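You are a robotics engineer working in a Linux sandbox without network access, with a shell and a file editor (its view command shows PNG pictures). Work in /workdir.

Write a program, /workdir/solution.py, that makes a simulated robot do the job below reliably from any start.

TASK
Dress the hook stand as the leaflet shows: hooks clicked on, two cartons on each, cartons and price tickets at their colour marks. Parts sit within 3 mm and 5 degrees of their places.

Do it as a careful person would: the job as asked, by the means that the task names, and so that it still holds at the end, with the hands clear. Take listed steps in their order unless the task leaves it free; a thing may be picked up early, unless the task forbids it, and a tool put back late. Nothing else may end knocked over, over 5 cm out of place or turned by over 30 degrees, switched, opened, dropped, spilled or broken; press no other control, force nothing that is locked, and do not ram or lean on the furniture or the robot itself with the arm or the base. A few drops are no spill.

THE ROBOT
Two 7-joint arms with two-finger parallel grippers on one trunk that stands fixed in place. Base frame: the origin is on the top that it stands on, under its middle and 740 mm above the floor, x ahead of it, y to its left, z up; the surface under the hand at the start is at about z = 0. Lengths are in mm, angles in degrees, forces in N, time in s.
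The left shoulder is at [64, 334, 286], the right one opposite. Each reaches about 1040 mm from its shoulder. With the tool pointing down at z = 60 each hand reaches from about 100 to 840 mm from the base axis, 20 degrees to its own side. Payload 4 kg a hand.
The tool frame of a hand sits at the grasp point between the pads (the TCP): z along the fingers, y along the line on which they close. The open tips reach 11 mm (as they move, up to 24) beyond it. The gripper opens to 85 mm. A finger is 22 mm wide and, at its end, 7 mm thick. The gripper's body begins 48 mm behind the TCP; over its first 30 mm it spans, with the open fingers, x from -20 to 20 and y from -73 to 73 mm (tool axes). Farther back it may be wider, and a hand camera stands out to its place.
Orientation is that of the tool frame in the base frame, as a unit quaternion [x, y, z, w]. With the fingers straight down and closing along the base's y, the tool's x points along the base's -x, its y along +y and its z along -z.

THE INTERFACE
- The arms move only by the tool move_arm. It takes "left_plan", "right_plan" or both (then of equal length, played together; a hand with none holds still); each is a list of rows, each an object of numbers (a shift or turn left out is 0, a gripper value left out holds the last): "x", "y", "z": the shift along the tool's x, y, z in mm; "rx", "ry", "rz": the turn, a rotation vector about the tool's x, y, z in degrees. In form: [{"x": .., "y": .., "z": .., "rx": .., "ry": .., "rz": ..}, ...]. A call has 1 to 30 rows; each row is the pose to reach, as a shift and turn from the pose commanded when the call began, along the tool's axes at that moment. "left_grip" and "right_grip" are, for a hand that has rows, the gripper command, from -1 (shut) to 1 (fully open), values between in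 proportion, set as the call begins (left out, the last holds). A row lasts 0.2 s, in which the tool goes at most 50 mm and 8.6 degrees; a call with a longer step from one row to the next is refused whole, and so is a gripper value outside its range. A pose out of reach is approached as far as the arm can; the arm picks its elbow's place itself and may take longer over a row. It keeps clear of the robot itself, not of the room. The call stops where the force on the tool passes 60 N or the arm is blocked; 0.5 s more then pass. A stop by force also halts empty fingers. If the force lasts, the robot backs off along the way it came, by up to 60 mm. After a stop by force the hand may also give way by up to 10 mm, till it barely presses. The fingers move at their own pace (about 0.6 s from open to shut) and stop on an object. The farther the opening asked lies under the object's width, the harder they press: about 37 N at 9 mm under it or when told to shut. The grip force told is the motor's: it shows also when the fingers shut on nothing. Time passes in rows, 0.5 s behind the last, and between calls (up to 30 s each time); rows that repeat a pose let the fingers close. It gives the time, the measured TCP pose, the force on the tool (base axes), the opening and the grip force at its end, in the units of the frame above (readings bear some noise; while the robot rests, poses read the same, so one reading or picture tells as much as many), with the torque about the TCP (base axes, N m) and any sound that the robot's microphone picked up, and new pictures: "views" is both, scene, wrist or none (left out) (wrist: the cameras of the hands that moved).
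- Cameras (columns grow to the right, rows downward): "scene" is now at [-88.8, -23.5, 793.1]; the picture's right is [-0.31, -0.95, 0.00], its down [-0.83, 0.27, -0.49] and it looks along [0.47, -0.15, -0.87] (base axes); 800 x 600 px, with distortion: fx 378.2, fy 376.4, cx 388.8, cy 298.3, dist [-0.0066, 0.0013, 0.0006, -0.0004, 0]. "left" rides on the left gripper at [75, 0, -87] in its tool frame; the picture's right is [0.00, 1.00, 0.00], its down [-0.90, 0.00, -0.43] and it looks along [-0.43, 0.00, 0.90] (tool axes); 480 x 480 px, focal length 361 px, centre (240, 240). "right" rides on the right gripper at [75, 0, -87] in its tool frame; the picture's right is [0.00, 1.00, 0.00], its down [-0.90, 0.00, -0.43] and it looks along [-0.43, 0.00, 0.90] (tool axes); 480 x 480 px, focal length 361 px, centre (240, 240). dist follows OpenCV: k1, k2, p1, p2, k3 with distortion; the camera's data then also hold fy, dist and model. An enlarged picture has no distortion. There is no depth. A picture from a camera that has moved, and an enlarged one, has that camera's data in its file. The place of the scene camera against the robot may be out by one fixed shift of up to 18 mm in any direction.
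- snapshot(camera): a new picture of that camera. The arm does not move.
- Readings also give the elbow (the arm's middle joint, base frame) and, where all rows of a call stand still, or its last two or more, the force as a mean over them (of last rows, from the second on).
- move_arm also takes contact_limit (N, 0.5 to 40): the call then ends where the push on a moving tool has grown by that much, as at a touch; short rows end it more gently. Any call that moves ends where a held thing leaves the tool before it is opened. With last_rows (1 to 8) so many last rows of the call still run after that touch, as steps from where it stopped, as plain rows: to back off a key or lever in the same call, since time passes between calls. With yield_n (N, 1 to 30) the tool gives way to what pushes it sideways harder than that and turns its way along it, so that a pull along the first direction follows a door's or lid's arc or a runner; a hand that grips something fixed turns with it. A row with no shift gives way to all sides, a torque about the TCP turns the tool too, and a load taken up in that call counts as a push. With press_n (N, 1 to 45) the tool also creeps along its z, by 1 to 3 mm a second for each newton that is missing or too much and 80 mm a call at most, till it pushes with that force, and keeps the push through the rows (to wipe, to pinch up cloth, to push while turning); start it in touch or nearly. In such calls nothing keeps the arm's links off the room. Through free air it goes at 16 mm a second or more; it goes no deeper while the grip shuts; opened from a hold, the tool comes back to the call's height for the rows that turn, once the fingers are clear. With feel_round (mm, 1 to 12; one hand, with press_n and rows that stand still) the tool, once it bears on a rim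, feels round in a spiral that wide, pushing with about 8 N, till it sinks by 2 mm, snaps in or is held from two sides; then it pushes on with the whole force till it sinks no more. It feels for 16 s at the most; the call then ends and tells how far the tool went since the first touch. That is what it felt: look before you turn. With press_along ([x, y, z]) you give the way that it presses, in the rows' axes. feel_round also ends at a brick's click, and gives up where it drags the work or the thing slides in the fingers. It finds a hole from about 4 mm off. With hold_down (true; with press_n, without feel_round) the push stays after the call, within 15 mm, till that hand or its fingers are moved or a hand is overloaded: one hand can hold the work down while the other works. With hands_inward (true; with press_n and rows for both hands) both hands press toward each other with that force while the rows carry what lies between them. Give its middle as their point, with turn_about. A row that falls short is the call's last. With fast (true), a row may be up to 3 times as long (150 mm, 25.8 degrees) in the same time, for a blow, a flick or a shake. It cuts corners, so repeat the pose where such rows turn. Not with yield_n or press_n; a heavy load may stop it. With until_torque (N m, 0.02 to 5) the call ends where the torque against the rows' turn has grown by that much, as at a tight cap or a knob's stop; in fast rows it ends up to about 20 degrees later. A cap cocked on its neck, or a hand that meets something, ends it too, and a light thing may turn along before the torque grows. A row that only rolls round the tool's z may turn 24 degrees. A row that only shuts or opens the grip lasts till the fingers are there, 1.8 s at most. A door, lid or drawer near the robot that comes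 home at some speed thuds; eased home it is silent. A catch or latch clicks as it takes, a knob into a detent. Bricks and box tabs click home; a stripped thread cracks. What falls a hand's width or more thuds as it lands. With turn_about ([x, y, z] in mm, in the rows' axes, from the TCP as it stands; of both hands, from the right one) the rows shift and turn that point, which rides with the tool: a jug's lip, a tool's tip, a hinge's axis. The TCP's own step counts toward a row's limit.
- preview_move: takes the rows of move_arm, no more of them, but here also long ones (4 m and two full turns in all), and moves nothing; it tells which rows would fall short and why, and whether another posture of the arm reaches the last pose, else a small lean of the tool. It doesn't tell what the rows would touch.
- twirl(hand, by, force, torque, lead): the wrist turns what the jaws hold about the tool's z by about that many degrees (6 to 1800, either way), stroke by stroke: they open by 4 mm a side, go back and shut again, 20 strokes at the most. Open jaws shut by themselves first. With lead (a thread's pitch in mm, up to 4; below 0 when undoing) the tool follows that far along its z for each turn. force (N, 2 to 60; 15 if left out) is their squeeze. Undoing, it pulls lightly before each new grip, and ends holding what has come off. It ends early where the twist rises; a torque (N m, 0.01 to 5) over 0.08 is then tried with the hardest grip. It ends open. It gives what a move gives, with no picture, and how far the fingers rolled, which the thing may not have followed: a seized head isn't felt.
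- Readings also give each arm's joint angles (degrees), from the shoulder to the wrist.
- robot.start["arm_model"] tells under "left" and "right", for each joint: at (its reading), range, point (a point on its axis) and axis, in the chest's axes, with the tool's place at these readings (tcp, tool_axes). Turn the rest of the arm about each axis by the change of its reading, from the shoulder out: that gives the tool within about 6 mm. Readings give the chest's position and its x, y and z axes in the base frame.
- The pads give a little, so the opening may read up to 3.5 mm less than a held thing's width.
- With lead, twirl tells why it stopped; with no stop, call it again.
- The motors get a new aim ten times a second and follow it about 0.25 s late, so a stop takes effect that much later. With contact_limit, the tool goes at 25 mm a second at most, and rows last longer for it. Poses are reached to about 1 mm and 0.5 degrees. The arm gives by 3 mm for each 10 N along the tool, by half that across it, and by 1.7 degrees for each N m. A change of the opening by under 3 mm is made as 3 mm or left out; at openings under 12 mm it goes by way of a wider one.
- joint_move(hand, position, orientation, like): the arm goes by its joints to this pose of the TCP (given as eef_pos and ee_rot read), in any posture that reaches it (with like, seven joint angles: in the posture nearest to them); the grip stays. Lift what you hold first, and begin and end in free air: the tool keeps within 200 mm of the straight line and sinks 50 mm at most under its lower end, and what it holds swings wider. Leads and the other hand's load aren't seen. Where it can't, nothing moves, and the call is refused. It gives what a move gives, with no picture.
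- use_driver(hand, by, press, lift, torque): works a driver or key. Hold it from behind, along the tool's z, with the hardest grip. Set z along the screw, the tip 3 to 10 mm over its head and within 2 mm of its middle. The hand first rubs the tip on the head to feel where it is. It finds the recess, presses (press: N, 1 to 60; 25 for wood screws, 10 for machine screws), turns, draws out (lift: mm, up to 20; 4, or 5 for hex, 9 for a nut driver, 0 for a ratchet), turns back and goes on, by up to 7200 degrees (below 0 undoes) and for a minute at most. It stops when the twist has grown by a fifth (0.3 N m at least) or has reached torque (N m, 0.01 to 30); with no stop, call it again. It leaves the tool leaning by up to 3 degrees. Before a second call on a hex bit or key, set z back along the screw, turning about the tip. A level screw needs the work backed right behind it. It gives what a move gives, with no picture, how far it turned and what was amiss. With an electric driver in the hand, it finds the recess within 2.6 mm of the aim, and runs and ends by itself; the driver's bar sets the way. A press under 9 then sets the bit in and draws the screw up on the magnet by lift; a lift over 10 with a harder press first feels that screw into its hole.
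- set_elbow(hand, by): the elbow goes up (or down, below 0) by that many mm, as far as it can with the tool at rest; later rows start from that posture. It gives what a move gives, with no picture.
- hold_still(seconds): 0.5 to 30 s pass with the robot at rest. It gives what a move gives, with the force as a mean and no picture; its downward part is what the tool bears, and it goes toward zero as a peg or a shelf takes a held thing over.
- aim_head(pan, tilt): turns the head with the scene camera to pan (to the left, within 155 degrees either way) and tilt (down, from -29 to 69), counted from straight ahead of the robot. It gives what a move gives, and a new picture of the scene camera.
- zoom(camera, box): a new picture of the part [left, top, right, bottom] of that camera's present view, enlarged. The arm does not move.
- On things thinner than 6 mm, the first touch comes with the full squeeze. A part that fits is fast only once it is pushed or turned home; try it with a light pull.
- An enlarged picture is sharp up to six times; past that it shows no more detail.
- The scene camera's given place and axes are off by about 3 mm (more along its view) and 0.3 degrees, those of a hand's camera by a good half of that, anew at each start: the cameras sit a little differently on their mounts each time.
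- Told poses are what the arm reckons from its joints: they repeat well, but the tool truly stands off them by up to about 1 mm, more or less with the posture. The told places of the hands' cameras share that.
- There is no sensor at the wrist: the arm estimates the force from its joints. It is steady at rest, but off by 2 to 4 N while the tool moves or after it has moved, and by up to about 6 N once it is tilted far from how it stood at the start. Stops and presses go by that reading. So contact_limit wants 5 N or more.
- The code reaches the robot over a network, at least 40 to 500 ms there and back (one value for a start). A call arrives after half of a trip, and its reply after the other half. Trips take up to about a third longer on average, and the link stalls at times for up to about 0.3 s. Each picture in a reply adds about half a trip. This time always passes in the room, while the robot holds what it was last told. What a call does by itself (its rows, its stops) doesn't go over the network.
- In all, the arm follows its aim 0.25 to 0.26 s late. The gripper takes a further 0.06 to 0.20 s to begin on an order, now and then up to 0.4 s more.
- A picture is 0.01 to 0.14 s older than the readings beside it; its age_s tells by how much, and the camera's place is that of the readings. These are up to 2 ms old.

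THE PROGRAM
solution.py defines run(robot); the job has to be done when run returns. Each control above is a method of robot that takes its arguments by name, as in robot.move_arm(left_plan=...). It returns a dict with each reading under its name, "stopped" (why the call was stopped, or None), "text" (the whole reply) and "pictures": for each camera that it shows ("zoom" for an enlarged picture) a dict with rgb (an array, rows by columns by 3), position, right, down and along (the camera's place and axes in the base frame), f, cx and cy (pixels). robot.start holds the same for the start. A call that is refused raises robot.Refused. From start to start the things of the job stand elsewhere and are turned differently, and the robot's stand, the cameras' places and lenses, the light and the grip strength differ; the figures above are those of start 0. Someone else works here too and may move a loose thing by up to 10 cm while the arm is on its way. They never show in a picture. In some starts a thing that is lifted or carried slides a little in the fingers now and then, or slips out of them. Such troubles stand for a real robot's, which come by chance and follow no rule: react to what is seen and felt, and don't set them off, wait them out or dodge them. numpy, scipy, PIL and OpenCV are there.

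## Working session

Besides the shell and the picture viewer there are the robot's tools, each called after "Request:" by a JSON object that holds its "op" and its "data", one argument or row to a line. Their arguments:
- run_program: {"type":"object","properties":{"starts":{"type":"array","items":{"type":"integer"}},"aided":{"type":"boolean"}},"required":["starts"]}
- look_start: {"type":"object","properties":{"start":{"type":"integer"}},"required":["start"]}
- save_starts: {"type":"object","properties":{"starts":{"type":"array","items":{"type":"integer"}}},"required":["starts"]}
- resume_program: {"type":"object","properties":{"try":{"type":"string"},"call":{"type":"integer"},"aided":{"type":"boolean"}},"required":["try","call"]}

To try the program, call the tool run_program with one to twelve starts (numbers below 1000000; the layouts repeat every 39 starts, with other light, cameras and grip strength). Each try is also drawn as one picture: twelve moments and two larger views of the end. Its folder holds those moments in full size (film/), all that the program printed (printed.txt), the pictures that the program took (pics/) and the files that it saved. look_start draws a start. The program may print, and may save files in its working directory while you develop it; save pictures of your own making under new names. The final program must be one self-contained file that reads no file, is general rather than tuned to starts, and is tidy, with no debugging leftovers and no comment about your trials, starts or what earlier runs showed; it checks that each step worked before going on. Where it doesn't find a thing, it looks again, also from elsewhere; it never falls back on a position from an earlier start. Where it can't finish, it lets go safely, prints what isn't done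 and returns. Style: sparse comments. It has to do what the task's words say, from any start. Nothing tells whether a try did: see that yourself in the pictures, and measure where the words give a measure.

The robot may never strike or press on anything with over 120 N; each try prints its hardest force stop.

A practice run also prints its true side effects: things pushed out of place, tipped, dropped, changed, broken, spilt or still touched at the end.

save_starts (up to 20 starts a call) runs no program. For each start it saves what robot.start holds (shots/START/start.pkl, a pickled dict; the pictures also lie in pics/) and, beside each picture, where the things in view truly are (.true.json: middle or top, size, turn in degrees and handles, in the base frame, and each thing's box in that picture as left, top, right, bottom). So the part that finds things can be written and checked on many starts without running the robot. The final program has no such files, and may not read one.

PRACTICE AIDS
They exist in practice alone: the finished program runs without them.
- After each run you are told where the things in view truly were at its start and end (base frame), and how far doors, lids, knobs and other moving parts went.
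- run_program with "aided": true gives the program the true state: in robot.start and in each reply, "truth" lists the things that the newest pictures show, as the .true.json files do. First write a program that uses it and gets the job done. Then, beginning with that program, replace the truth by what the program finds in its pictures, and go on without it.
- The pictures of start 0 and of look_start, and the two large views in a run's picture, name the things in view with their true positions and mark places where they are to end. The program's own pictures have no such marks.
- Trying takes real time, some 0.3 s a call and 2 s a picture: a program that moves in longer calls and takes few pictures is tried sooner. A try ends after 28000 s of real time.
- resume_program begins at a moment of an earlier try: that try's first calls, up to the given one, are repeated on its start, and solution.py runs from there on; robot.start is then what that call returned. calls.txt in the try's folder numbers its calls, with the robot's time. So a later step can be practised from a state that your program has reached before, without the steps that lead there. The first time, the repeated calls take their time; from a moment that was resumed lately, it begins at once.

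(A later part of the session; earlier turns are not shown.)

```bash
cd /workdir; cat src/e_plan.py
```

```text
# ---------------------------------------------------------------- planning

Hold = namedtuple("Hold", "tool width cost")
Job = namedtuple("Job", "name step shape paint goal near")
Descent = namedtuple("Descent", "ease opening way")
Plan = namedtuple("Plan", "worth part X hold descent spot")
LAYER = 100.0
TABLE = box((-3000, 3000), (-3000, 3000), (-100, 0))
RELEASE = {HOOK: 12.0, CARTON: 9.0, TICKET: 9.0}
HOOK_LET_GO = 12.0


def holds(shape, width, centre, depth, leans, best=None, turn=0.0, cost=0.0):
    """Tool poses in a part's frame with the tips `depth` beyond the centre and the camera on either side."""
    balls, found = hand_balls(width + 6), []
    for lean, back in itertools.product(leans, (0, 1)):
        tool = pose(*centre, yaw=turn, pitch=lean, roll=180) @ pose(z=depth - tip_reach(width), yaw=180 * back)
        if shape.solid.clearance(carry(tool, balls[:, :3]), balls[:, 3]) > 1:
            found.append(Hold(tool, width, cost if best is None else cost + abs(lean - best) / 5 + 4 * back))
    return found


def flat_holds(leans, best=None):
    """For a ticket that lies on its face: the fingers' lower corners reach down to what it lies on."""
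    found = []
    for lean in leans:
        sine, cosine = math.sin(math.radians(lean)), math.cos(math.radians(lean))
        z = 19 + min(17 * cosine / 0.6, 14) - 11 * sine * min(cosine / 0.6, 1)
        found += holds(TICKET, 50, (11 * abs(cosine) - 1.7, 0, z), 0, [lean], best, cost=6)
    return found


def loop_holds(leans):
    """For a hook with no room round its clip: by the loop, the fingers' lower corners down on the table."""
    return [hold for s, lean in itertools.product((35, 55), leans)
            for hold in holds(HOOK, 20, carry(LOOP, (s, 0, 11 * abs(math.sin(math.radians(lean))) - WIRE)), 0, [lean - WIRE_SLOPE])]


ROUND = np.arange(-180, 180, 4.0)
FITTING = {HOOK: holds(HOOK, 30, (1.2, 0, 24), 3.7, np.arange(-5, 45, 2.5), 20),
           CARTON: holds(CARTON, 54, (1, 0, 60), 12, np.arange(15, 46, 2.5), 20)
           + holds(CARTON, 54, (3, 0, 54), 6, np.arange(35, 53, 2.5), 45, cost=7),
           TICKET: holds(TICKET, 50, (0, 0, 31), 7.8, np.arange(17.5, 50, 2.5), 30)}
FLAT = flat_holds(np.arange(35, 56, 2.5), 47.5)
ANY = {HOOK: [*holds(HOOK, 30, (0, 0, 20), 4, ROUND), *holds(HOOK, 14.3, (0, 0, 22), 4, ROUND, turn=90),
              *loop_holds((25, 32, 39, 46, -25, -32))],
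       CARTON: [*holds(CARTON, 54, (0, 0, 58), 12, ROUND), *holds(CARTON, 54, (0, 0, 50), 1, ROUND),
                *holds(CARTON, 22, (0, 0, 56), 12, ROUND, turn=90)],
       TICKET: [*holds(TICKET, 50, (0, 0, 31), 7.8, ROUND),
                *(hold for y in (-14, 0, 14) for hold in holds(TICKET, 3, (0, y, 32), 8, ROUND, turn=90))]}
ANY_FLAT = flat_holds(np.arange(40, 126, 5))


def hanging(x, y):
    """A carton that hangs by its eye this far out on a seated hook."""
    top = carry(LOOP, (0, 0, WIRE))[2] + (x - LOOP[0, 3]) * math.tan(math.radians(WIRE_SLOPE))
    return pose(x, y, HOOK_SEAT + top - EYE_TOP)


def jobs_for(colours):
    """The leaflet's steps: each part's goal on the stand, and the pose from which it is fitted."""
    stations = list(zip(STATIONS, colours))
    jobs = [Job(f"hook at the {colour} mark", 0, HOOK, "metal", pose(0, y, HOOK_SEAT), pose(0, y, HOOK_SEAT + 35))
            for y, colour in stations]
    for step, x, row in zip((1, 2), CARTON_X, ("back", "front")):
        jobs += [Job(f"{row} {colour} carton", step, CARTON, colour, hanging(x, y), raised(hanging(HOOK_TIP + 16, y), 3.5))
                 for y, colour in stations]
    return jobs + [Job(f"{colour} ticket", 3, TICKET, colour, pose(SLOT_X, y, PLATE), pose(SLOT_X, y, SLOT_TOP + 9))
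                   for y, colour in stations]


def load_balls(shape, in_hand):
    return np.column_stack([carry(in_hand, shape.hull), np.full(len(shape.hull), 2.0)])


def lowest(tools, balls):
    return (carry(tools, balls[:, :3])[..., 2] - balls[:, 3]).min(-1)


def hover(tool, balls, margin=15.0):
    """The tool straight above this pose, clear of the parts on the table."""
    return raised(tool, max(LAYER + margin - lowest(tool, balls), 50))


def poses_along(way, step=15.0):
    return np.array([way[0], *(M for A, B in zip(way, way[1:]) for M in line(A, B, step))])


class Planner:
    """Finds poses and ways that keep the arm, the hand and its load clear of everything known."""

    def __init__(self, reach, world, without=()):
        self.reach, self.world, self.without = reach, world, without
        self.obstacles = Boxes([*world.obstacles(without), TABLE])
        self.tall = Boxes(HEAD_POLE + world.room + world.strangers + STAND.solid.at(world.stand))

    def gap(self, tools, balls):
        tools = np.reshape(tools, (-1, 4, 4))
        return min(self.obstacles.clearance(carry(tools, balls[:, :3]), balls[:, 3]),
                   self.tall.clearance(self.reach.links(tools), 50.0))

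    def arc(self, A, B, balls, loaded):
        """The lowest clear arc from A to B, above all that may stand on the table;
        if that can be, not close round the shoulder, and with a load not beyond the top."""
        ends = np.array([A, B])
        room = min(2.0, self.reach.room(ends) - 1)
        floor = min(LAYER + 5, lowest(ends, balls).min() - 3)
        inside = min(60.0, self.world.depth_on_top(ends[:, :3, 3]).min()) - 10
        lean = min(-6.0, self.reach.lean(ends) - 4)
        tight = [self.gap(end, balls) - 2 for end in ends]
        options = itertools.product((0, 30, 70, 120, 180, 260), (0, 60, -60, 130, -130, 220, -220), (3.0, 0.4))
        best = None
        for rise, bulge, slope in sorted(options, key=lambda o: o[0] + 0.4 * abs(o[1]) - 15 * o[2]):
            way = self.reach.arc(A, B, ends[:, 2, 3].max() + rise, slope, bulge)
            if self.reach.room(way) < room or lowest(way, balls).min() < floor:
                continue
            away = np.linalg.norm(way[:, None, :3, 3] - ends[:, :3, 3], axis=2)
            margins = np.minimum(20.0, (tight + 0.1 * away).min(1))
            if all(self.gap(M, balls) > margin for M, margin in zip(way, margins)):
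                if self.reach.lean(way) > lean and (not loaded or self.world.depth_on_top(way[:, :3, 3]).min() > inside):
                    return way
                best = way if best is None else best
        return best

    def route(self, A, B, balls, loaded, came_from):
        """One arc from A to B; or else arcs by way of a pose high before the shoulder, of where the hand came from,
        or of poses picked at random near either end."""
        stops, chance = [A, B, self.reach.home, came_from, raised(A, 90), raised(B, 90)], np.random.default_rng(0)
        routes = [(), (2,), (3,), (4, 5), (3, 2), (4, 2, 5)]
        for end in (0, 1) * 12:
            *shift, turn = chance.uniform((-170, -170, 0, -50), (170, 170, 220, 50))
            routes += [(len(stops),), (len(stops), 2)[::1 - 2 * end]]
            stops.append(frame(stops[end][:3, 3] + shift, (pose(yaw=turn) @ stops[end])[:3, :3]))
        arc = functools.cache(lambda i, j: self.arc(stops[i], stops[j], balls, loaded))
        for by in routes:
            pairs = list(zip((0, *by), (*by, 1)))
            if (all(self.gap(stops[i], balls) > 10 and (i == 3 or self.reach.room(stops[i]) > 0) for i in by)
                    and all(arc(*pair) is not None for pair in pairs)):
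                return [arc(*pair) for pair in pairs]
        raise Trouble("there is no clear way")

    def descent(self, tool, width, load, extras=(22, 16, 10)):
        """How easily (up to 8; impossible below 1) the hand gets to this pose and takes the load away,
        with the opening and the way out: straight up, or first back along the fingers or level."""
        best = Descent(-math.inf, 0.0, None)
        snug = min(0.0, self.obstacles.clearance(carry(tool, load[:, :3]), load[:, 3])) - 1.5
        back, flat = -tool[:3, 2], -unit(tool[:3, 2] * (1, 1, 0))
        for retreat, extra in itertools.product((None, 60 * back, 130 * back, 60 * flat, 120 * flat), extras):
            balls = hand_balls(min(width + extra, FULL_GAP))
            ease = min(self.reach.room(tool) + 1, 8.0)
            ease = min(ease, self.gap(tool, balls)) if ease > 1 else ease
            if ease < -8:
                break
            if ease <= max(best.ease, 0):
                continue
            way = [tool] if retreat is None else [tool, raised(tool, 14), moved(raised(tool, 14), retreat)]
            way.append(hover(way[-1], balls))
            poses = poses_along(way)
            ease = min(ease, self.reach.room(poses) + 1, self.gap(poses, balls))
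            ease *= (0.8 + 0.2 * extra / extras[0]) * (1 if retreat is None else 0.9)
            if ease > best.ease and self.obstacles.clearance(carry(poses, load[:, :3]), load[:, 3]) > snug:
                best = Descent(ease, width + extra, way)
            if best.ease > 5:
                break
        return best

    def taking(self, shape, X, hold, **how):
        return self.descent(X @ hold.tool, hold.width, load_balls(shape, inv(hold.tool)), **how)

    def gate(self, job, tool):
        """The tool above the job's place, with the part clear of the whole stand."""
        return raised(self.world.stand @ job.near @ tool, RAIL_TOP + 25 - job.near[2, 3])

    def fitting(self, job, hold):
        """How easily the hand brings a part to its place and lets go."""
        S = self.world.stand
        near, goal = S @ job.near @ hold.tool, raised(S @ job.goal @ hold.tool, HOOK_LET_GO * (job.shape is HOOK))
        way = poses_along([self.gate(job, hold.tool), near, goal], 25)
        room = min(self.reach.room(way), 8.0)
        return room if room < 0 else min(room, 3 * self.gap(way, hand_balls(hold.width + RELEASE[job.shape])))

    def direct(self, part, X, job):
        """The best hold by which a part that lies at X goes straight to its place."""
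        shape, best = part.shape, None
        for hold in sorted(FLAT if lies_flat(shape, X) else FITTING[shape], key=lambda h: h.cost):
            if best is not None and best.worth > 24 - hold.cost:
                break
            for Y in (X @ twin for twin in shape.twins):
                descent = self.taking(shape, Y, hold)
                fitting = self.fitting(job, hold) if descent.ease > 2.2 else 0
                worth = 2 * descent.ease + fitting - hold.cost
                if fitting > 2 and (best is None or worth > best.worth):
                    best = Plan(worth, part, Y, hold, descent, None)
        return best

    def free_spots(self, near):
        """Bare places with room round them, the handiest first."""
        world, cells = self.world, GRID[::2, ::2].reshape(-1, 3)
        bare = cv2.erode(world.bare, np.ones((3, 3)))[::2, ::2].ravel() > 0
        out = np.linalg.norm((cells - self.reach.shoulder)[:, :2], axis=1)
        cells = cells[bare & (world.depth_on_top(cells) > 70) & (out > 250) & (out < 620)]
        things = world.obstacles(self.without)
        cost = [np.linalg.norm(cell - near) / 15 + abs(np.linalg.norm((cell - self.reach.shoulder)[:2]) - 420) / 8
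                + max(self.reach.shoulder[0] - cell[0], 0) / 3 - things.clearance(cell[None] + (0, 0, 30), 50.0)
                for cell in cells]
        return cells[np.argsort(cost)[:25]]

    def parking(self, part, hold, rest, spots, job):
        """Where the part, so held, can be set down on this side; if upright, so that it goes on from there to the job."""
        if (rest @ hold.tool)[2, 2] > -0.6:
            return None
        for cell, yaw in itertools.product(spots, (0, 25, -25, 180, 155, -155, 50, -50, 90, -90)):
            Y = pose(*cell, yaw + heading(self.world.stand)) @ rest
            ease = self.taking(part.shape, raised(Y, 8), hold, extras=(14,)).ease
            if ease > 5 and lowest(Y @ hold.tool, hand_balls(hold.width)) > -1.5:
                onward = self.direct(part, Y, job) if job and rest[2, 2] > 0.9 else None
                if not job or rest[2, 2] < 0.9 or onward is not None and onward.worth > 16:
                    return Y
        return None

    def shifting(self, part, job):
        """A hold by which the part can be set down elsewhere, upright if that can be, and so be taken anew."""
        shape, X = part.shape, part.X
        takes = [(self.taking(shape, X, hold), hold) for hold in (ANY_FLAT if lies_flat(shape, X) else ANY[shape])
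                 if (X @ hold.tool)[2, 2] < -0.3]
        takes = sorted((take for take in takes if take[0].ease > 1),
                       key=lambda take: 3 * (X @ take[1].tool)[2, 2] - take[0].ease)
        spots = self.free_spots(part.middle) if takes else ()
        for rest in shape.rests:
            for descent, hold in [take for take in takes if (rest @ take[1].tool)[2, 2] < -0.6][:10]:
                spot = self.parking(part, hold, rest, spots, job)
                if spot is not None:
                    return Plan(2 * descent.ease - (14 if rest[2, 2] > 0.9 else 24), part, X, hold, descent, spot)
        return None
```

```bash
cd /workdir; sed -n 1,330p src/f_work.py
```

```text
# ---------------------------------------------------------------- looking about

def head_search(robot):
    """The head's view and the stand in it; the head turns if the stand isn't in sight."""
    picture, (pan, tilt) = robot.start["pictures"]["scene"], robot.start["head pan, tilt"]
    for turn in (0, 25, -25, 55, -55):
        if turn:
            picture = robot.aim_head(pan=float(pan + turn), tilt=float(tilt))["pictures"]["scene"]
        view = View(picture, camera_of(picture))
        result = find_stand(view, itertools.product(range(160, 520, 110), range(-440, 441, 110)))
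        if result.support > 0.5:
            return view, level(result.X, 0.0)
    raise Trouble("the stand is not in sight")


class Scout:
    """Takes the nearer arm about the table and keeps the world up to date with what its camera sees."""

    def __init__(self, robot):
        head, stand = head_search(robot)
        self.arm, self.other = sorted((Arm(robot, side) for side in ("left", "right")),
                                      key=lambda arm: np.linalg.norm(arm.reach.shoulder - stand[:3, 3]))
        self.world = World(stand, self.arm.reach.shoulder, self.other.reach.shoulder)
        self.world.chart(head)
        self.load = self.in_hand = None
        self.came_from = self.arm.tool

    def planner(self, *without):
        return Planner(self.arm.reach, self.world, (self.load, *without))

    def make_room(self):
        x, y, _ = self.other.reach.shoulder
        self.other.fold(pose(x + 400, y, 1020, pitch=-110, roll=180))

    def balls(self, opening=0.0):
        balls = hand_balls(round(max(self.arm.gap, opening)))
        return np.vstack([balls, load_balls(self.load.shape, self.in_hand)]) if self.load else balls

    def travel(self, B, opening=None):
        """Go to B by a clear way and take a picture there."""
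        arm = self.arm
        for attempt in range(3):
            if attempt or apart(arm.tool, B)[0] > 150:
                arm.straighten()
            arcs = self.planner().route(arm.tool, B, self.balls(opening or 0.0), bool(self.load), self.came_from)
            self.came_from = arm.aim = arm.tool
            arm.go(*arcs, opening=opening, look=True)
            note("travel", len(arcs), six(arm.tool), np.round(apart(arm.tool, B), 1), arm.read("joint angles").round(), "sag", round(arm.sag()))
            if max(apart(arm.tool, B)) < 6:
                arm.raise_elbow()
                return arm.view
        raise Trouble("the arm falls short")

    def viewpoints(self, target, distance, sides, slants):
        planner, reach, balls = self.planner(), self.arm.reach, self.balls(0.0 if self.load else FULL_GAP)
        for side, slant in itertools.product(sides, slants):
            B = looking(target, distance, side, slant)
            if reach.room(B) > 4 and reach.lean(B) > -14 and lowest(B, balls) > LAYER + 15 and planner.gap(B, balls) > 18:
                yield B

    def go_to_any(self, poses):
        for B in poses:
            with contextlib.suppress(Trouble):
                return self.travel(B, None if self.load else FULL_GAP)
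        return None

    def view_of(self, target, distance, sides, slants, suits=lambda tool: True):
        """A picture from the first of these viewpoints that suits and that the hand gets to."""
        if self.go_to_any(filter(suits, self.viewpoints(target, distance, sides, slants))) is None:
            raise Trouble("there is no place to look from")
        return self.arm.view

    def calibrate(self):
        """Three views of the stand give its place, the camera's seat on the hand and the order of the colours."""
        arm, world = self.arm, self.world
        for _ in range(3):
            S = world.stand
            sides = heading(S) + np.array([-65, 0, 65]) * np.sign(-arm.reach.shoulder[1])
            views = [self.view_of(carry(S, (70, 0, 40)), 430, side + np.array([0, 25, -25, 50, -50]), (30, 20, 40, 10))
                     for side in sides]
            told = views[0].camera
            result = fit(STAND, "stand", S, views, (20, 20, 0.1, 0.02, 0.02, 3), 12, mount=(2, 2, 3, 0.2, 0.2, 0.2))
            shown, count = world.marks(views, result.X)
            world.colours = [COLOURS[i] for i in shown.argmax(1)]
            note("calibrate", six(result.X), np.round(result[1:], 2), world.colours, shown.max(1).round(), count)
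            if result.support > 0.75 and len(set(world.colours)) == len(COLOURS) and all(shown.max(1) > 0.6 * count):
                arm.trim = arm.trim @ inv(told) @ views[0].camera
                world.set_stand(level(result.X, 0.0))
                return views
            self.seek_stand(arm.view)
        raise Trouble("the stand and its marks can't be made out")

    def seek_stand(self, view):
        x, y, _ = carry(self.world.stand, STAND.middle)
        result = find_stand(view, itertools.product((x - 60, x + 60), (y - 60, y + 60)))
        note("seek stand", None if result.X is None else six(result.X), np.round(result[1:], 2))
        if result.support > 0.6:
            self.world.set_stand(level(result.X, 0.0))

    def sight_stand(self, reach=3.0):
        """Measure the stand in the newest picture; false if it isn't where it was."""
        world, view = self.world, self.arm.view
        blocks = Boxes(world.things() + HEAD_POLE)
        result = fit(STAND, "stand", world.stand, [view], (reach, reach, 0.7, 0.15, 0.15, reach / 4), reach, blocks=blocks)
        shown, count = world.marks([view], result.X)
        astray = sum(row.sum() - row[COLOURS.index(colour)] for row, colour in zip(shown, world.colours))
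        note("stand", six(result.X), np.round(result[1:], 2), round(astray), count.sum())
        if result.support < 0.64 and result.seen > 30 or astray > max(5, 0.3 * count.sum()):
            return False
        if result.seen > 70:
            world.set_stand(level(result.X, np.clip(result.X[2, 3], -2, 2)))
        return True

    def find_stand_again(self):
        for side in (0, 50, -50):
            S = self.world.stand
            view = self.view_of(carry(S, (60, 0, 40)), 520, (heading(S) + side, heading(S)), (15, 25, 5, 35))
            if not self.sight_stand():
                self.seek_stand(view)
            if self.sight_stand():
                return
        raise Trouble("the stand can't be found")

    def notice(self):
        self.world.check(self.arm.view, [self.load])
        self.world.search([self.arm.view], [self.load])

    def scan(self, views):
        views.append(self.arm.view)
        self.world.check(views[-1])
        self.world.search(views[-6:])
        self.world.chart(views[-1])

    def hunt(self, wanted, limit, views=()):
        """While `wanted()` lists parts, study what may be one of them, or else look over the likeliest places."""
        views, self.world.studied = list(views), []
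        for _ in range(limit):
            parts = wanted()
            if not parts:
                break
            hint = self.world.lead(parts)
            if hint is None:
                self.sweep(parts, views)
            else:
                self.study(hint, views)

    def sweep(self, parts, views):
        world, shoulder = self.world, self.arm.reach.shoulder
        want = world.likely(parts) * (np.linalg.norm(CELLS - shoulder, axis=1) < 900)

        def worth(B):
            view = self.arm.foresee(B)
            novel = min((np.linalg.norm(view.eye - old.eye) / 250 for old in views), default=1.0)
            return want[world.in_sight(view)].sum() * (0.3 + 0.7 * min(novel, 1.0))

        target = CELLS[cv2.GaussianBlur(want.reshape(GRID.shape[:2]), (0, 0), 4).argmax()] + (0, 0, 20)
        sides = math.degrees(math.atan2(*(target - shoulder)[1::-1])) + np.array([0, 45, -45, 90, -90])
        poses = [B for distance in (430, 500) for B in self.viewpoints(target, distance, sides, (10, 30, 50, -10, -30))]
        for part in parts:
            part.unsearched[np.linalg.norm(CELLS - target, axis=1) < 120] *= 0.5
        if self.go_to_any(sorted(poses, key=worth, reverse=True)[:3]):
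            note("sweep", target.round(), len(world.known()))
            self.scan(views)

    def study(self, hint, views):
        """Look at a patch closely and aslant from several sides, until it is made out or proves to be nothing."""
        world, spot, close, count = self.world, hint.spot, [], len(self.world.missing(hint.paint))
        screens = Boxes(world.screens())
        world.studied.append(hint)

        def worth(tool):
            view = self.arm.foresee(tool)
            clear = view.shows(spot + CORNERS * (20, 20, 10), screens).mean()
            return clear * min(55, *(parallax([view, old], spot) for old in close), 99) - apart(tool, self.arm.tool)[1] / 20

        for _ in range(5):
            poses = sorted(self.viewpoints(spot, 330, range(0, 360, 30), (45, 30, 10, -20, -40, 60)), key=worth, reverse=True)
            if not self.go_to_any(poses[:4]):
                return
            close.append(self.arm.view)
            self.scan(views)
            if len(world.missing(hint.paint)) < count:
                return
            cloud, corner, spot, size = world.carve(close + [hint.view] * (len(close) < 2), hint.paint, spot)
            note("study", hint.paint, spot.round(), size)
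            if size < 15 or len(close) > 2 and world.make_out(close, hint.paint, cloud, corner, spot):
                return

    def survey(self):
        """Find the hooks, the cartons and the rack of tickets."""
        world = self.world
        views = self.calibrate()
        for n, view in enumerate(views, 1):
            world.search(views[n:] + views[:n])
            world.chart(view)

        def wanted():
            racked = any(part.shape is TICKET for part in world.known())
            return [part for part in world.parts if part.X is None and not (racked and part.shape is TICKET)]

        self.hunt(wanted, 10, views)


# ---------------------------------------------------------------- the work

CARTON_SQUEEZE = 5.5
SWING = 1.2
PRESSER = pose(-1, 0, 28, pitch=20, roll=180) @ pose(-11, 0, -tip_reach(0))
LOOSE = (3, 3, 1.5, 3, 2, 3)
SETTLED = {HOOK: LOOSE, CARTON: (3, 3, 0.5, 0.7, 1, 3), TICKET: (1, 1.5, 1.5, 1, 2, 1)}
SLIDES = sorted(itertools.product(range(0, 31, 6), range(-72, 73, 12)), key=lambda s: s[0] + abs(s[1]))


class Dresser(Scout):
    def __init__(self, robot):
        super().__init__(robot)
        self.jobs, self.trail, self.glimpse, self.presses = [], [], None, Counter()

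    def left(self):
        return [job for job in self.jobs if not any(part.job is job for part in self.world.parts)]

    def dress(self):
        """Do the steps in their order; within a step, the job that has been tried least."""
        self.make_room()
        self.survey()
        self.jobs, tries = jobs_for(self.world.colours), Counter()
        while self.left():
            step = self.left()[0].step
            job = min((job for job in self.left() if job.step == step), key=lambda job: tries[job.name] // 2)
            tries[job.name] += 1
            if tries[job.name] > 8:
                raise Trouble(f"the {job.name} can't be fitted")
            note("=====", job.name)
            try:
                self.do(job)
                if job.step > 0 and all(other.step > job.step for other in self.left()):
                    self.inspect()
            except Trouble as trouble:
                note("TROUBLE", trouble)
                self.back_out(job)
            if self.load:
                self.put_aside(job)

    def do(self, job):
        for _ in range(4):
            plan = self.choose(job)
            if plan.hold is None:
                self.travel(raised(self.world.stand @ job.goal @ PRESSER, 70), 0.0)
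                return self.press_home(plan.part, job)
            threaded = plan.part.shape is CARTON and plan.part.on_stand is not None and plan.spot is None
            self.take(plan)
            if threaded:
                self.arm.go(self.arm.aim, look=True)
                self.sight_load(SLIDES[:1])
                return self.settle(job)
            self.lift()
            if plan.spot is None:
                return self.place(job)
            self.set_down(plan.spot)

    def place(self, job):
        """Fit the part in the hand; when that goes wrong and it is still held, draw back and try again."""
        for nudge in (0.0, 1.0, -1.0):
            self.check_hold(job)
            try:
                self.approach(job)
                return {HOOK: self.clip_on, CARTON: self.hang, TICKET: self.slot_in}[job.shape](job, nudge)
            except Trouble as trouble:
                note("trouble", trouble)
                self.back_out(job)
                self.glimpse = None
                if not self.load:
                    return

    def choose(self, job):
        kind = [p for p in self.world.parts if p.shape is job.shape and p.paint == job.paint and p.job is None]
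        missing = [part for part in kind if part.X is None]
        if any(part.last_seen is not None for part in missing) or missing == kind:
            self.hunt(lambda: missing if all(part.X is None for part in missing) else [], 10)
        kind = [part for part in kind if part.X is not None]
        kind = [part for part in kind if part.on_stand is not None and abs(part.on_stand[1, 3] - job.goal[1, 3]) < 30] or kind
        for part in kind:
            if part.shape is HOOK and HOOK.differs(part.X, self.world.stand @ job.goal) < 9:
                return Plan(0.0, part, part.X, None, None, None)
        kind = [part for part in kind if self.world.on_plate(part.middle)] or kind
        plans = list(filter(None, (self.planner(part).direct(part, part.X, job) for part in kind)))
        if not any(plan.worth > 10 for plan in plans):
            plans += filter(None, (self.planner(part).shifting(part, job) for part in kind))
        plans = plans or self.clearing(kind, job)
        if not plans:
            for part in kind:
                part.forget()
            raise Trouble("there is no way to take the part")
        return max(plans, key=lambda plan: plan.worth)

    def clearing(self, parts, job):
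        """Plans to shift a loose neighbour that stands in the way."""
        plans = []
        for part, other in itertools.product(parts, self.world.known(parts)):
            if other.on_stand is None and np.linalg.norm(other.middle - part.middle) < 160:
                planner = self.planner(part, other)
                if planner.direct(part, part.X, job) or planner.shifting(part, job):
                    plans += filter(None, [self.planner(other).shifting(other, None)])
        return plans

    def work(self, *legs, **how):
        """Move among things; the way is kept, to back out by it."""
        self.trail.append(self.arm.aim)
        return self.arm.go(*legs, **how)

    def retrace(self):
        while self.trail:
            self.arm.go(self.trail[-1], step=15)
            self.trail.pop()

    def back_out(self, job):
        """Back to free air. A part that has left the fingers is looked for at its place, else it counts as lost."""
        arm, below = self.arm, self.arm.tool[:3, 3] * (1, 1, 0)
        for _ in range(3):
            with contextlib.suppress(Trouble):
                arm.wait()
                self.retrace()
                break
        self.trail = []
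        if self.load and not arm.holding():
            part, self.load = self.load, None
            part.forget()
            part.last_seen = below
            note("dropped", below.round())
            with contextlib.suppress(Trouble):
```

```bash
cd /workdir; sed -n 330,660p src/f_work.py; cat /tmp/t10.py; cat dev/trace.py dev/drop.py dev/replay.py
```

```text
            with contextlib.suppress(Trouble):
                if part.shape is job.shape and np.linalg.norm(below - (self.world.stand @ job.goal)[:3, 3]) < 200:
                    self.view_of(carry(self.world.stand @ job.goal, part.shape.middle), 300, [heading(self.world.stand)], (35, 45, 25))
                    self.examine(part, job)

    def take(self, plan):
        """Look at the part from above its hold, go down and grip it."""
        arm, world, part, hold, X, descent = self.arm, self.world, plan.part, plan.hold, plan.X, plan.descent
        note("take", part.paint, six(X), "worth", round(plan.worth, 1), "lean", six(hold.tool)[3:], descent.opening, len(descent.way), None if plan.spot is None else six(plan.spot))

        def suits(tool):
            view = arm.foresee(tool)
            screens = Boxes([*HEAD_POLE, *world.own_base, *STAND.solid.at(world.stand)])
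            return view.shows(carry(X, part.shape.hull), screens).mean() > 0.7 and shows_face(view, part.shape, X)

        for _ in range(3):
            if suits(descent.way[-1]):
                self.travel(descent.way[-1], descent.opening)
            else:
                side = math.degrees(math.atan2(*(descent.way[-1] @ CAMERA - X)[1::-1, 3]))
                self.view_of(part.middle, 330, side + np.array([0, 40, -40, 90, -90, 180]), (25, 40, 10), suits)
            self.notice()
            if part.X is None:
                raise Trouble("the part has gone")
            result = world.measure(part, part.X, [arm.view], 3.0)
            shift = part.shape.differs(X, result.X)
            note("  part", six(result.X), np.round(result[1:], 2), round(shift, 1))
            if not is_likely(result, part.shape):
                part.forget()
                raise Trouble("the part is not as it seemed")
            part.X = result.X
            X = min((part.X @ twin for twin in part.shape.twins), key=lambda Y: apart(X, Y)[1])
            descent = self.planner(part).taking(part.shape, X, hold)
            if descent.ease < 0.5:
                raise Trouble("there is no room for the hand")
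            if shift < 10:
                break
        else:
            raise Trouble("the part doesn't stay in its place")
        tool, *way, top = descent.way
        if max(apart(arm.tool, top)) > 15:
            self.travel(top, descent.opening)
        elif abs(descent.opening - arm.gap) > 3 or shift > 3:
            arm.go(top, opening=descent.opening)
        self.trail = [top]
        for M in [*way[::-1], tool]:
            first = between(arm.aim, M, min(1.0, 25 / max(apart(arm.aim, M)[0], 1)))
            if arm.go(first, M, touch=8) and apart(arm.tool, M)[0] > 2:
                raise Trouble("the hand met something")
            self.trail.append(M)
        self.trail.pop()
        arm.fingers(hold.width - CARTON_SQUEEZE if part.shape is CARTON else 0.0)
        if part.shape is TICKET and arm.gap > hold.width + 0.4:
            arm.fingers(arm.gap + 6)
            arm.fingers(0.0)
        note("  gap", arm.gap, arm.read("finger_force"), np.round(apart(arm.tool, tool), 1))
        if not arm.holding() or abs(arm.gap - hold.width) > 4:
            arm.fingers(descent.opening)
            raise Trouble("the grip missed")
        self.load, self.in_hand, self.glimpse, part.on_stand = part, inv(hold.tool), None, None

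    def lift(self):
        arm = self.arm
        if arm.go(between(arm.aim, self.trail[-1], min(1.0, 14 / apart(arm.aim, self.trail[-1])[0])), touch=14):
            arm.fingers(arm.gap + 10)
            self.load = None
            raise Trouble("the part is stuck")
        self.trail[0] = raised(self.trail[0], max(0.0, LAYER + 30 - lowest(self.trail[0], self.balls())))
        arm.go(*self.trail[::-1], step=30, look=True)
        self.trail = []
        self.sight_load()

    def lies_as_before(self):
        """Whether the print on the part in the hand is where the camera saw it last."""
        if self.arm.gap < 1.2:
            raise Trouble("the part has left the fingers")
        if self.glimpse is None or self.load.shape is HOOK:
            return False
        return same_print(self.glimpse[0], self.arm.view, self.load.shape.drawn.at(self.glimpse[1])[0])

    def sight_load(self, slides=SLIDES):
        """Measure how the part lies in the fingers."""
        arm, part, view, still = self.arm, self.load, self.arm.view, self.lies_as_before()
        tool, squeeze = view.camera @ inv(arm.mount), np.eye(4)
        pads, before, alike = tool @ pose(z=tip_reach(arm.gap) - 6), tool @ self.in_hand, self.world.alike(part)
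        closing = np.abs(self.in_hand[1, :3]).argmax()
        spread, reach = np.array([4, 4, 4, *[3 if part.shape is TICKET and closing else 0.7] * 3]), 4.0
        spread[[closing, closing + 3]] = 1.5, 6
        if still:
            spread, reach = np.minimum(spread, 0.3), 2.0
        if part.shape is CARTON:
            squeeze[closing, closing] = min(1.0, arm.gap / (2 * CARTON.solid.halves[0, closing]))
        fits = []
        for sink, pitch in slides[:1] if still else slides:
            X = raised(pads @ pose(pitch=pitch) @ inv(pads) @ before, -sink)
            fits.append(fit(part.shape, part.paint, X @ squeeze, [view], spread, reach, frame(pads[:3, 3], X[:3, :3]), alike=alike))
            if fits[-1].support > 0.85 and fits[-1].fill > 0.5 and fits[-1].seen > 45:
                break
        best = max(fits, key=lambda result: merit(result) + 0.08 * (result is fits[0]) - 5 / (result.seen + 1))
        X = best.X @ inv(squeeze)
        note("  load", still, six(inv(before) @ X), np.round(best[1:], 2), len(fits))
        if not is_likely(best, part.shape):
            self.glimpse = None
            raise Trouble("the part can't be made out in the hand")
        part.X, self.in_hand, self.glimpse = X, inv(tool) @ X, (view, X)

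    def hold(self):
        return Hold(inv(self.in_hand), round(self.arm.gap), 0.0)

    def bring(self, on_stand):
        return self.world.stand @ on_stand @ inv(self.in_hand)

    def check_hold(self, job):
        if self.planner().fitting(job, self.hold()) < 1:
            raise Trouble("the part can't be fitted as it is held")

    def approach(self, job):
        """Bring the part before its place, and line it up by the camera."""
        self.travel(self.planner().gate(job, inv(self.in_hand)))
        self.sight_load()
        if not self.sight_stand(7.0):
            self.find_stand_again()
            raise Trouble("the stand has been moved")
        self.notice()
        self.check_hold(job)
        self.work(self.bring(job.near), step=25, look=True)
        self.line_up(job.near)

    def line_up(self, on_stand):
        """Close to the stand: see that the part hasn't slid, and correct its pose."""
        for _ in range(4):
            if self.load.shape is HOOK:
                self.sight_load()
            elif not self.lies_as_before():
                raise Trouble("the part has slid")
            self.load.X = self.arm.tool @ self.in_hand
            if not self.sight_stand():
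                raise Trouble("the stand is not where it was")
            error = self.load.shape.differs(self.load.X, self.world.stand @ on_stand)
            note("  line up", six(inv(self.world.stand @ on_stand) @ self.load.X), round(error, 1))
            if error < 2.5:
                return
            if self.arm.go(self.bring(on_stand), touch=6, look=True):
                raise Trouble("the part met something")
        raise Trouble("the part won't line up")

    def let_go(self, job):
        part = self.load
        self.arm.fingers(self.arm.gap + RELEASE[part.shape] + (part.shape is CARTON))
        part.X, part.on_stand = self.world.stand @ job.goal, job.goal
        self.load, self.trail = None, []
        return part

    def clip_on(self, job, nudge):
        arm, shift = self.arm, pose(0.6 * nudge)
        if self.work(self.bring(raised(job.near @ shift, -2)), self.bring(raised(job.goal @ shift, HOOK_LET_GO)), touch=7):
            raise Trouble("the hook caught on the rail")
        part = self.let_go(job)
        arm.go(raised(arm.aim, 45), step=15)
        self.press_home(part, job)

    def press_home(self, part, job):
        """Push the clip down with shut fingers until it clicks."""
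        arm, world = self.arm, self.world
        arm.go(raised(world.stand @ job.goal @ PRESSER, 25), opening=0, look=True)
        self.examine(part, job)
        if part.X is None or HOOK.differs(part.on_stand, job.goal) > 9:
            raise Trouble("the hook doesn't sit on the rail")
        presser, arm.heard = world.stand @ job.goal @ PRESSER, ""
        for force in (24, 34):
            self.work(raised(presser, 6), raised(presser, -force / 2), touch=force)
            note("  press", six(inv(presser) @ arm.tool), arm.read("force"), arm.heard)
            self.retrace()
            self.presses[job.name] += HOOK.differs(part.on_stand, job.goal) < 2.5
            if "snap" in arm.heard or self.presses[job.name] > 3:
                part.job, part.on_stand, part.X = job, job.goal, world.stand @ job.goal
                return arm.go(raised(presser, 50), opening=60)
        raise Trouble("the hook did not click")

    def hang(self, job, nudge):
        shift = pose(z=nudge)
        if self.work(self.bring(job.near @ shift @ pose(-2)), self.bring(self.threaded(job) @ shift), touch=6, look=True):
            raise Trouble("the carton caught on the hook")
        self.settle(job)

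    @staticmethod
    def threaded(job):
        """Let go, a carton swings forward a little, as it bears on the sloping wire."""
        return job.goal @ pose(-SWING, 0, 3.5)

    def settle(self, job):
        arm, threaded = self.arm, self.threaded(job)
        self.line_up(threaded)
        arm.go(self.bring(threaded), self.bring(raised(threaded, -3.7)), step=2)
        part = self.let_go(job)
        self.withdraw(45, 35)
        self.accept(part, job)

    def slot_in(self, job, nudge):
        """Lower the ticket; where it meets the slot's rim, try a little farther back and forward."""
        arm = self.arm
        self.trail.append(arm.aim)
        for shift in (-0.8, -1.6, 0.0, -2.4, 0.8):
            goal = job.goal @ pose(shift, yaw=2 * nudge)
            arm.go(self.bring(raised(goal, 13)), self.bring(raised(goal, -0.5)), touch=10)
            height = (inv(self.world.stand @ job.goal) @ arm.tool @ self.in_hand)[2, 3]
            note("  slot", shift, round(height, 1), arm.read("force"))
            if height < 3:
                break
            arm.go(raised(arm.aim, 5))
        else:
            raise Trouble("the ticket caught on its slot")
        part = self.let_go(job)
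        self.withdraw(30, 70)
        self.accept(part, job)

    def withdraw(self, back, up):
        clear = self.arm.aim @ pose(z=-back)
        self.trail = [raised(clear, up), clear]
        self.arm.go(clear, raised(clear, up), step=15, look=True)
        self.trail = []

    def set_down(self, spot):
        arm, part = self.arm, self.load
        self.travel(hover(spot @ inv(self.in_hand), self.balls(), 30))
        self.sight_load()
        self.notice()
        tool = spot @ inv(self.in_hand)
        if self.planner().taking(part.shape, raised(spot, 8), self.hold(), extras=(14,)).ease < 1:
            raise Trouble("there is no room to set the part down")
        self.work(raised(tool, arm.aim[2, 3] - tool[2, 3] - 15), raised(tool, 15), step=20)
        arm.go(raised(tool, -0.3), touch=6)
        self.release(spot)

    def release(self, X):
        arm, part = self.arm, self.load
        arm.fingers(min(arm.gap + 14, FULL_GAP))
        part.X, part.spread, self.load = X, RESTING, None
        arm.go(raised(arm.aim, 35), step=10)
        arm.go(self.trail[0], look=True)
        self.trail = []
        self.notice()

    def put_aside(self, job):
        """Set the held part down on a free place: properly if it can be made out, else by touch."""
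        part = self.load
        spots = self.planner().free_spots(self.arm.tool[:3, 3])
        for rest, cell in [*zip(part.shape.rests, itertools.repeat(None)), *zip(itertools.repeat(None), spots[:4])]:
            try:
                if rest is not None:
                    spot = self.planner().parking(part, self.hold(), rest, spots, None)
                    if spot is not None:
                        self.set_down(spot)
                else:
                    self.travel(moved(self.arm.tool, cell + (0, 0, 220) - self.arm.tool[:3, 3]))
                    self.work(raised(self.arm.aim, -lowest(self.arm.aim, hand_balls(self.arm.gap))), touch=6)
                    self.release(self.arm.tool @ self.in_hand)
                    part.forget()
            except Trouble as trouble:
                note("aside", trouble)
                self.back_out(job)
            if not self.load:
                return
        raise Trouble("there is nowhere to set the part down")

    def examine(self, part, job, views=None):
        """Measure a part at or near its place on the stand; if it isn't there, it counts as lost."""
        world, y = self.world, job.goal[1, 3]
        part.X = world.stand @ job.goal
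        if views is None:
            self.sight_stand()
        starts = {HOOK: [job.goal @ pose(0, 0, z, pitch=pitch) for z in (8, 14, 20) for pitch in (0, 15)],
                  CARTON: [hanging(x, y) for x in range(14, int(HOOK_TIP), 6)],
                  TICKET: [job.goal @ pose(0, 0, z, roll=roll) for z in (0, 4, 9) for roll in (0, 8, -8)]}[part.shape]
        taken = [other.X for other in world.known([part]) if other.on_stand is not None and other.shape is part.shape]
        fits = []
        for start, spread in [(job.goal, SETTLED[part.shape]), *((start, LOOSE) for start in starts)]:
            fits.append(world.measure(part, world.stand @ start, views or [self.arm.view], 3.5, spread))
            if any(part.shape.differs(other, fits[-1].X) < 19 for other in taken):
                fits.pop()
            elif fits[-1].support > 0.8 and fits[-1].fill > 0.5:
                break
        best = max(fits, key=lambda result: merit(result) + 0.08 * (result is fits[0]), default=Fit(None, 0.0, 0, 0.0))
        note("  examine", job.name, None if best.X is None else six(inv(world.stand @ job.goal) @ best.X), np.round(best[1:], 2), len(fits))
        if not is_likely(best, part.shape) or best is not fits[0] and best.support < 0.65:
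            part.forget()
        else:
            part.X, part.on_stand, part.spread = best.X, inv(world.stand) @ best.X, LOOSE

    def accept(self, part, job, views=None):
        """Count the job as done if the part sits right; one picture alone is trusted less than several."""
        self.examine(part, job, views)
        part.job = None
        if part.X is not None:
            distance, angle = apart(part.on_stand, job.goal, part.shape.middle)
            note("  off", np.round(carry(part.on_stand, part.shape.middle) - carry(job.goal, part.shape.middle), 1), round(angle, 1))
            if max(distance / 2.3, angle / 4) < (1 if views else 2):
                part.job = job

    def inspect(self):
        """Measure the cartons and tickets from several sides; those that don't sit right are to be done again."""
        world, views = self.world, []
        for y, side, slant in ((-100, -25, 50), (0, 0, 20), (100, 25, 50)):
            S = world.stand
            views.append(self.view_of(carry(S, (60, y, 90)), 370, heading(S) + np.array([side, 0]), (slant, 35, 20)))
            if not self.sight_stand(5.0):
                self.find_stand_again()
                views = [self.arm.view]
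        for part in world.parts:
            if part.job and part.shape is not HOOK:
                self.accept(part, part.job, views)


def run(robot):
    dresser = Dresser(robot)
    try:
        dresser.dress()
    except Trouble as trouble:
        print(trouble)
    print("left:", [job.name for job in dresser.left()])
import sys,time; sys.path.insert(0,'/workdir/dev')
from replay import *
import lib, warnings; warnings.simplefilter('ignore')
lib.NOTES=True
def tn(r,t): return [i for i,x in enumerate(r.log) if 'refused' not in x[2]][t]
cases=[('018_start0',84,190,'metal',(346,-302,25)),('018_start7',43,156,'metal',(431,-366,42)),('017_start13',85,92,'metal',(290,-165,30)),('017_start13',98,103,'metal',(177,-50,20)),
       ('018_start1',108,162,'yellow',(280,-680,11)),('017_start11',141,185,'red',(0,0,0))]
ims=[]
for run,t0,t1,paint,spot in cases[:int(sys.argv[1])]:
    r=Run(run); spot=np.array(spot,float)
    ns=[n for n in sorted(r.snap) if tn(r,t0)<=n<=tn(r,min(t1,len([x for x in r.log if 'refused' not in x[2]])-1))]
    vs=[r.view(n) for n in ns]; vs=[v for v in vs if v.shows(spot[None],border=50)[0] and np.linalg.norm(v.eye-spot)<520 and v.d['gap']>40]
    vs.sort(key=lambda v:np.linalg.norm(v.eye-spot)); use=[]
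    for v in vs:
        if len(use)<4 and all(parallax([v,o],spot)>20 for o in use): use.append(v)
    n=[n for n in ns if r.snap[n] is use[0].d][0]; W=r.world(n)
    for p in W.known():
        if np.linalg.norm(p.middle-spot)<45 and p.paint==paint or p.shape is HOOK and abs(p.X[2,1])>.5: p.forget()
    W.note_pockets(use[0])
    t=time.time(); cloud,corner,c,size=W.carve(use,paint,spot+(20,-15,0)); t1=time.time()-t
    print('##',run,[round(np.linalg.norm(v.eye-spot)) for v in use],c.round(),size,round(t1,1))
    before=W.known(); W.make_out(use,paint,cloud,corner,c); print('time',round(time.time()-t,1)); new=[p for p in W.known() if p not in before]
    row=[]
    for v in use:
        im=draw(v,[(p.shape,p.X,(255,0,255)) for p in new],2); x,y=(v.project(spot)[0]*2).astype(int); row.append(np.pad(im,((200,200),(200,200),(0,0)))[y+75:y+325,x+75:x+325])
    for p in new: p.X=None
    v=use[0]; im=cv2.resize(np.uint8(np.dstack([W.shown(v,paint),W.shown(v,paint),W.explained(v,paint)*.4+W.shown(v,paint)]).clip(0,1)*255),None,fx=2,fy=2); x,y=(v.project(spot)[0]*2).astype(int)
    row+= [row[0]*0]*(4-len(row))+[np.pad(im,((200,200),(200,200),(0,0)))[y+75:y+325,x+75:x+325]]; ims+=row
grid(ims,5)


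# ---- development only: record and trace
import pickle as _pickle, time as _time, traceback as _tb
_run = run
class _Tap:
    def __init__(s, robot):
        s.r, s.Refused, s.start, s.log, s.n = robot, robot.Refused, robot.start, [], 0
        s.keep('start', {}, robot.start)
    def keep(s, name, args, reply):
        r = dict(reply)
        if r.get('pictures'):
            r['pictures'] = {k: dict(p, rgb=cv2.imencode('.png', np.ascontiguousarray(p['rgb']))[1]) for k, p in r['pictures'].items()}
        with open('replies.pkl', 'ab') as f: _pickle.dump((name, args, r), f)
    def __getattr__(s, name):
        def call(**args):
            try:
                reply = getattr(s.r, name)(**args)
            except s.Refused as e:
                s.keep(name, args, {'refused': str(e)}); note('REFUSED', name, str(e)[:200]); raise
            s.n += 1; _T['n'] = s.n; _T['clock'] = reply.get('clock', _T['clock'])
            s.keep(name, args, reply)
            h = [l for l in reply.get('text', '').split('\n') if l.startswith('heard')]
            if reply.get('stopped') or h: note('  !', (reply.get('stopped') or '')[:150], h)
            return reply
        return call
_T = dict(n=0, clock=0)
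def note(*a):
    with open('trace.txt', 'a') as f: print(f"[{_T['n']:3d} {_T['clock']:6.1f}]", *a, file=f)
import warnings as _w; _w.simplefilter('ignore'); np.set_printoptions(suppress=True, linewidth=200)
def six(X):
    return np.round([*X[:3, 3], *Rotation.from_matrix(X[:3, :3]).as_euler('ZYX', degrees=True)], 1).tolist()
def run(robot):
    t = _time.process_time()
    try:
        _run(_Tap(robot))
    except Exception:
        note(_tb.format_exc()); print(_tb.format_exc())
    print('calls', _T['n'], 'clock', _T['clock'], 'cpu', round(_time.process_time() - t))
# ---- test harness: the fingers let go at random moments of a carry
import os as _os
_RATE, _SALT = __RATE__, __SALT__
_H = {}
_init0 = Dresser.__init__
def _init(self, robot):
    _H['d'] = self; _H['rng'] = np.random.default_rng(int(abs(robot.start['left_eef_pos'][0]) * 10) + _SALT); _H['grip'] = 1.0
    _init0(self, robot)
Dresser.__init__ = _init
_call0 = Arm.call
def _call(self, control, **a):
    d = _H.get('d'); key = self.side + '_plan'; gk = self.side + '_grip'
    if control != 'move_arm': return _call0(self, control, **a)
    _H['grip'] = a.get(gk, _H['grip'])
    load = getattr(d, 'load', None)
    if load is None or gk in a or not self.holding() or self.tool[2, 3] < 70 and len(a[key]) < 4: return _call0(self, control, **a)
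    rows = a[key]; rate = _RATE[[HOOK, CARTON, TICKET].index(load.shape)] * (3 if 'contact_limit' in a else 1)
    hit = np.flatnonzero(_H['rng'].random(len(rows)) < rate)
    if not len(hit): return _call0(self, control, **a)
    k = int(hit[0]); Ms = [twist(np.array([r[n] for n in ('x', 'y', 'z', 'rx', 'ry', 'rz')])) for r in rows]
    extra = {n: v for n, v in a.items() if n == 'contact_limit'}
    if k:
        _call0(self, control, **{key: rows[:k]}, **extra)
        if self.reply['stopped']: return
    base = Ms[k - 1] if k else np.eye(4)
    def row(M): return dict(zip(('x', 'y', 'z', 'rx', 'ry', 'rz'), map(float, [*M[:3, 3], *Rotation.from_matrix(M[:3, :3]).as_rotvec(degrees=True)])))
    note('HARNESS drop', load.paint, six(self.tool @ d.in_hand), 'stand', six(inv(d.world.stand) @ self.tool @ d.in_hand))
    _call0(self, control, **{key: [row(inv(base) @ M) for M in Ms[k:k + 3]], gk: min(1.0, 2 * (self.gap + 7) / 85 - 1)}, **extra)
    _call0(self, control, **{key: [row(np.eye(4))] * 2, gk: _H['grip']})
    self.reply = dict(self.reply, stopped='the held thing left the tool')
Arm.call = _call
"""Replays a run's replies through the run's own solution.py; keeps, for each picture, the view and the world as it stood after it."""
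import sys, pickle, copy, os, re
sys.path.insert(0, '/workdir/dev')
import lib
from lib import *
def snapshots(run):
    cache = f'/tmp/snap_{run}.pkl'
    if not os.path.exists(cache):
        src = open(f'/workdir/runs/{run}/solution.py').read().split('# ---- development only')[0]
        G = dict(note=lambda *a: None, six=six, __name__='old'); exec(src, G)
        R = Fake(run); out = {}; D = []
        kinds = {G['HOOK']: 'hook', G['CARTON']: 'carton', G['TICKET']: 'ticket'}
        class Tap:
            start, Refused = R.start, R.Refused
            def __getattr__(s, name):
                def call(**a):
                    keep(); return getattr(R, name)(**a)
                return call
        def keep():
            if not D or not hasattr(D[0], 'world'): return
            d = D[0]; v = d.arm.view; r = R.log[min(R.i, len(R.log) - 1)][2]
            if v is None or d.arm.side not in (r.get('pictures') or {}): return
            out[R.i] = dict(side=d.arm.side, camera=v.camera, balance=v.balance, hand=v.hand, tool=v.camera @ inv(d.arm.mount), gap=d.arm.gap, stand=d.world.stand, in_hand=d.in_hand,
                world={k: copy.deepcopy(getattr(d.world, k)) for k in ('bare', 'top', 'room', 'strangers', 'colours', 'pockets') if hasattr(d.world, k)}, shoulder=d.arm.reach.shoulder, mount=d.arm.mount,
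                parts=[(kinds[p.shape], p.paint, p.X, p is d.load, p.on_stand) for p in d.world.parts])
        init = G['Scout'].__init__
        def hook(s, robot): D.append(s); init(s, robot)
        G['Scout'].__init__ = hook
        G['print'] = lambda *a: None
        try: G['run'](Tap())
        except BaseException as e: print('replay ended:', repr(e)[:100]); keep()
        pickle.dump(out, open(cache, 'wb'))
    return pickle.load(open(cache, 'rb'))
SH = dict(hook=HOOK, carton=CARTON, ticket=TICKET)
class Run:
    def __init__(s, run):
        s.snap, s.log = snapshots(run), replies(run)
    def view(s, n):
        d = s.snap[max(m for m in s.snap if m <= n)]; n = max(m for m in s.snap if m <= n); v = View(s.log[n][2]['pictures'][d['side']], d['camera'], d['balance'], Arm.fingers_at(d['tool'], d['gap'])); v.d = d
        return v
    def world(s, n):
        d = s.snap[max(m for m in s.snap if m <= n)]; b = np.array([60., -330 if d['side'] == 'right' else 330, 286]); W = World(d['stand'], b, b * (1, -1, 1)); W.load = None
        W.top = (d['stand'][:2, 3] + (-490, -700), d['stand'][:2, 3] + (250, 700))
        if 'world' in d:
            W = World(d['stand'], d['shoulder'], d['shoulder'] * (1, -1, 1)); W.load = None
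            for k, x in d['world'].items(): setattr(W, k, x)
        W.reach = Reach(s.log[0][2]['arm_model'][d['side']], np.array(s.log[0][2]['chest position']))
        for p, (k, c, X, held, on) in zip(W.parts, d['parts']):
            p.X, p.on_stand = X, on
            if held: W.load = p
        return W
    def show(s, n, k=1.25):
        n = max(m for m in s.snap if m <= n)
        v, W = s.view(n), s.world(n); im = draw(v, [], k)
        for p in W.known():
            im = np.where((d := draw(v, [(p.shape, p.X, (255, 0, 255) if p is W.load else (255, 255, 0))], k, blocks=Boxes(W.screens([p])))) != draw(v, [], k), d, im)
        im = np.where((d := draw(v, [(STAND, W.stand, (0, 255, 0))], k, blocks=Boxes(W.things()))) != draw(v, [], k), d, im)
        im = im[::-1, ::-1].copy(); cv2.putText(im, str(n), (5, 20), 0, .7, (255, 255, 255), 2)
        return im
if __name__ == '__main__':
    r = Run(sys.argv[1]); ns = [int(a) for a in sys.argv[2:]]; k = 1.25 if len(ns) < 7 else .94
    grid([r.show(n, k) for n in ns], 3 if len(ns) < 7 else 4)
```

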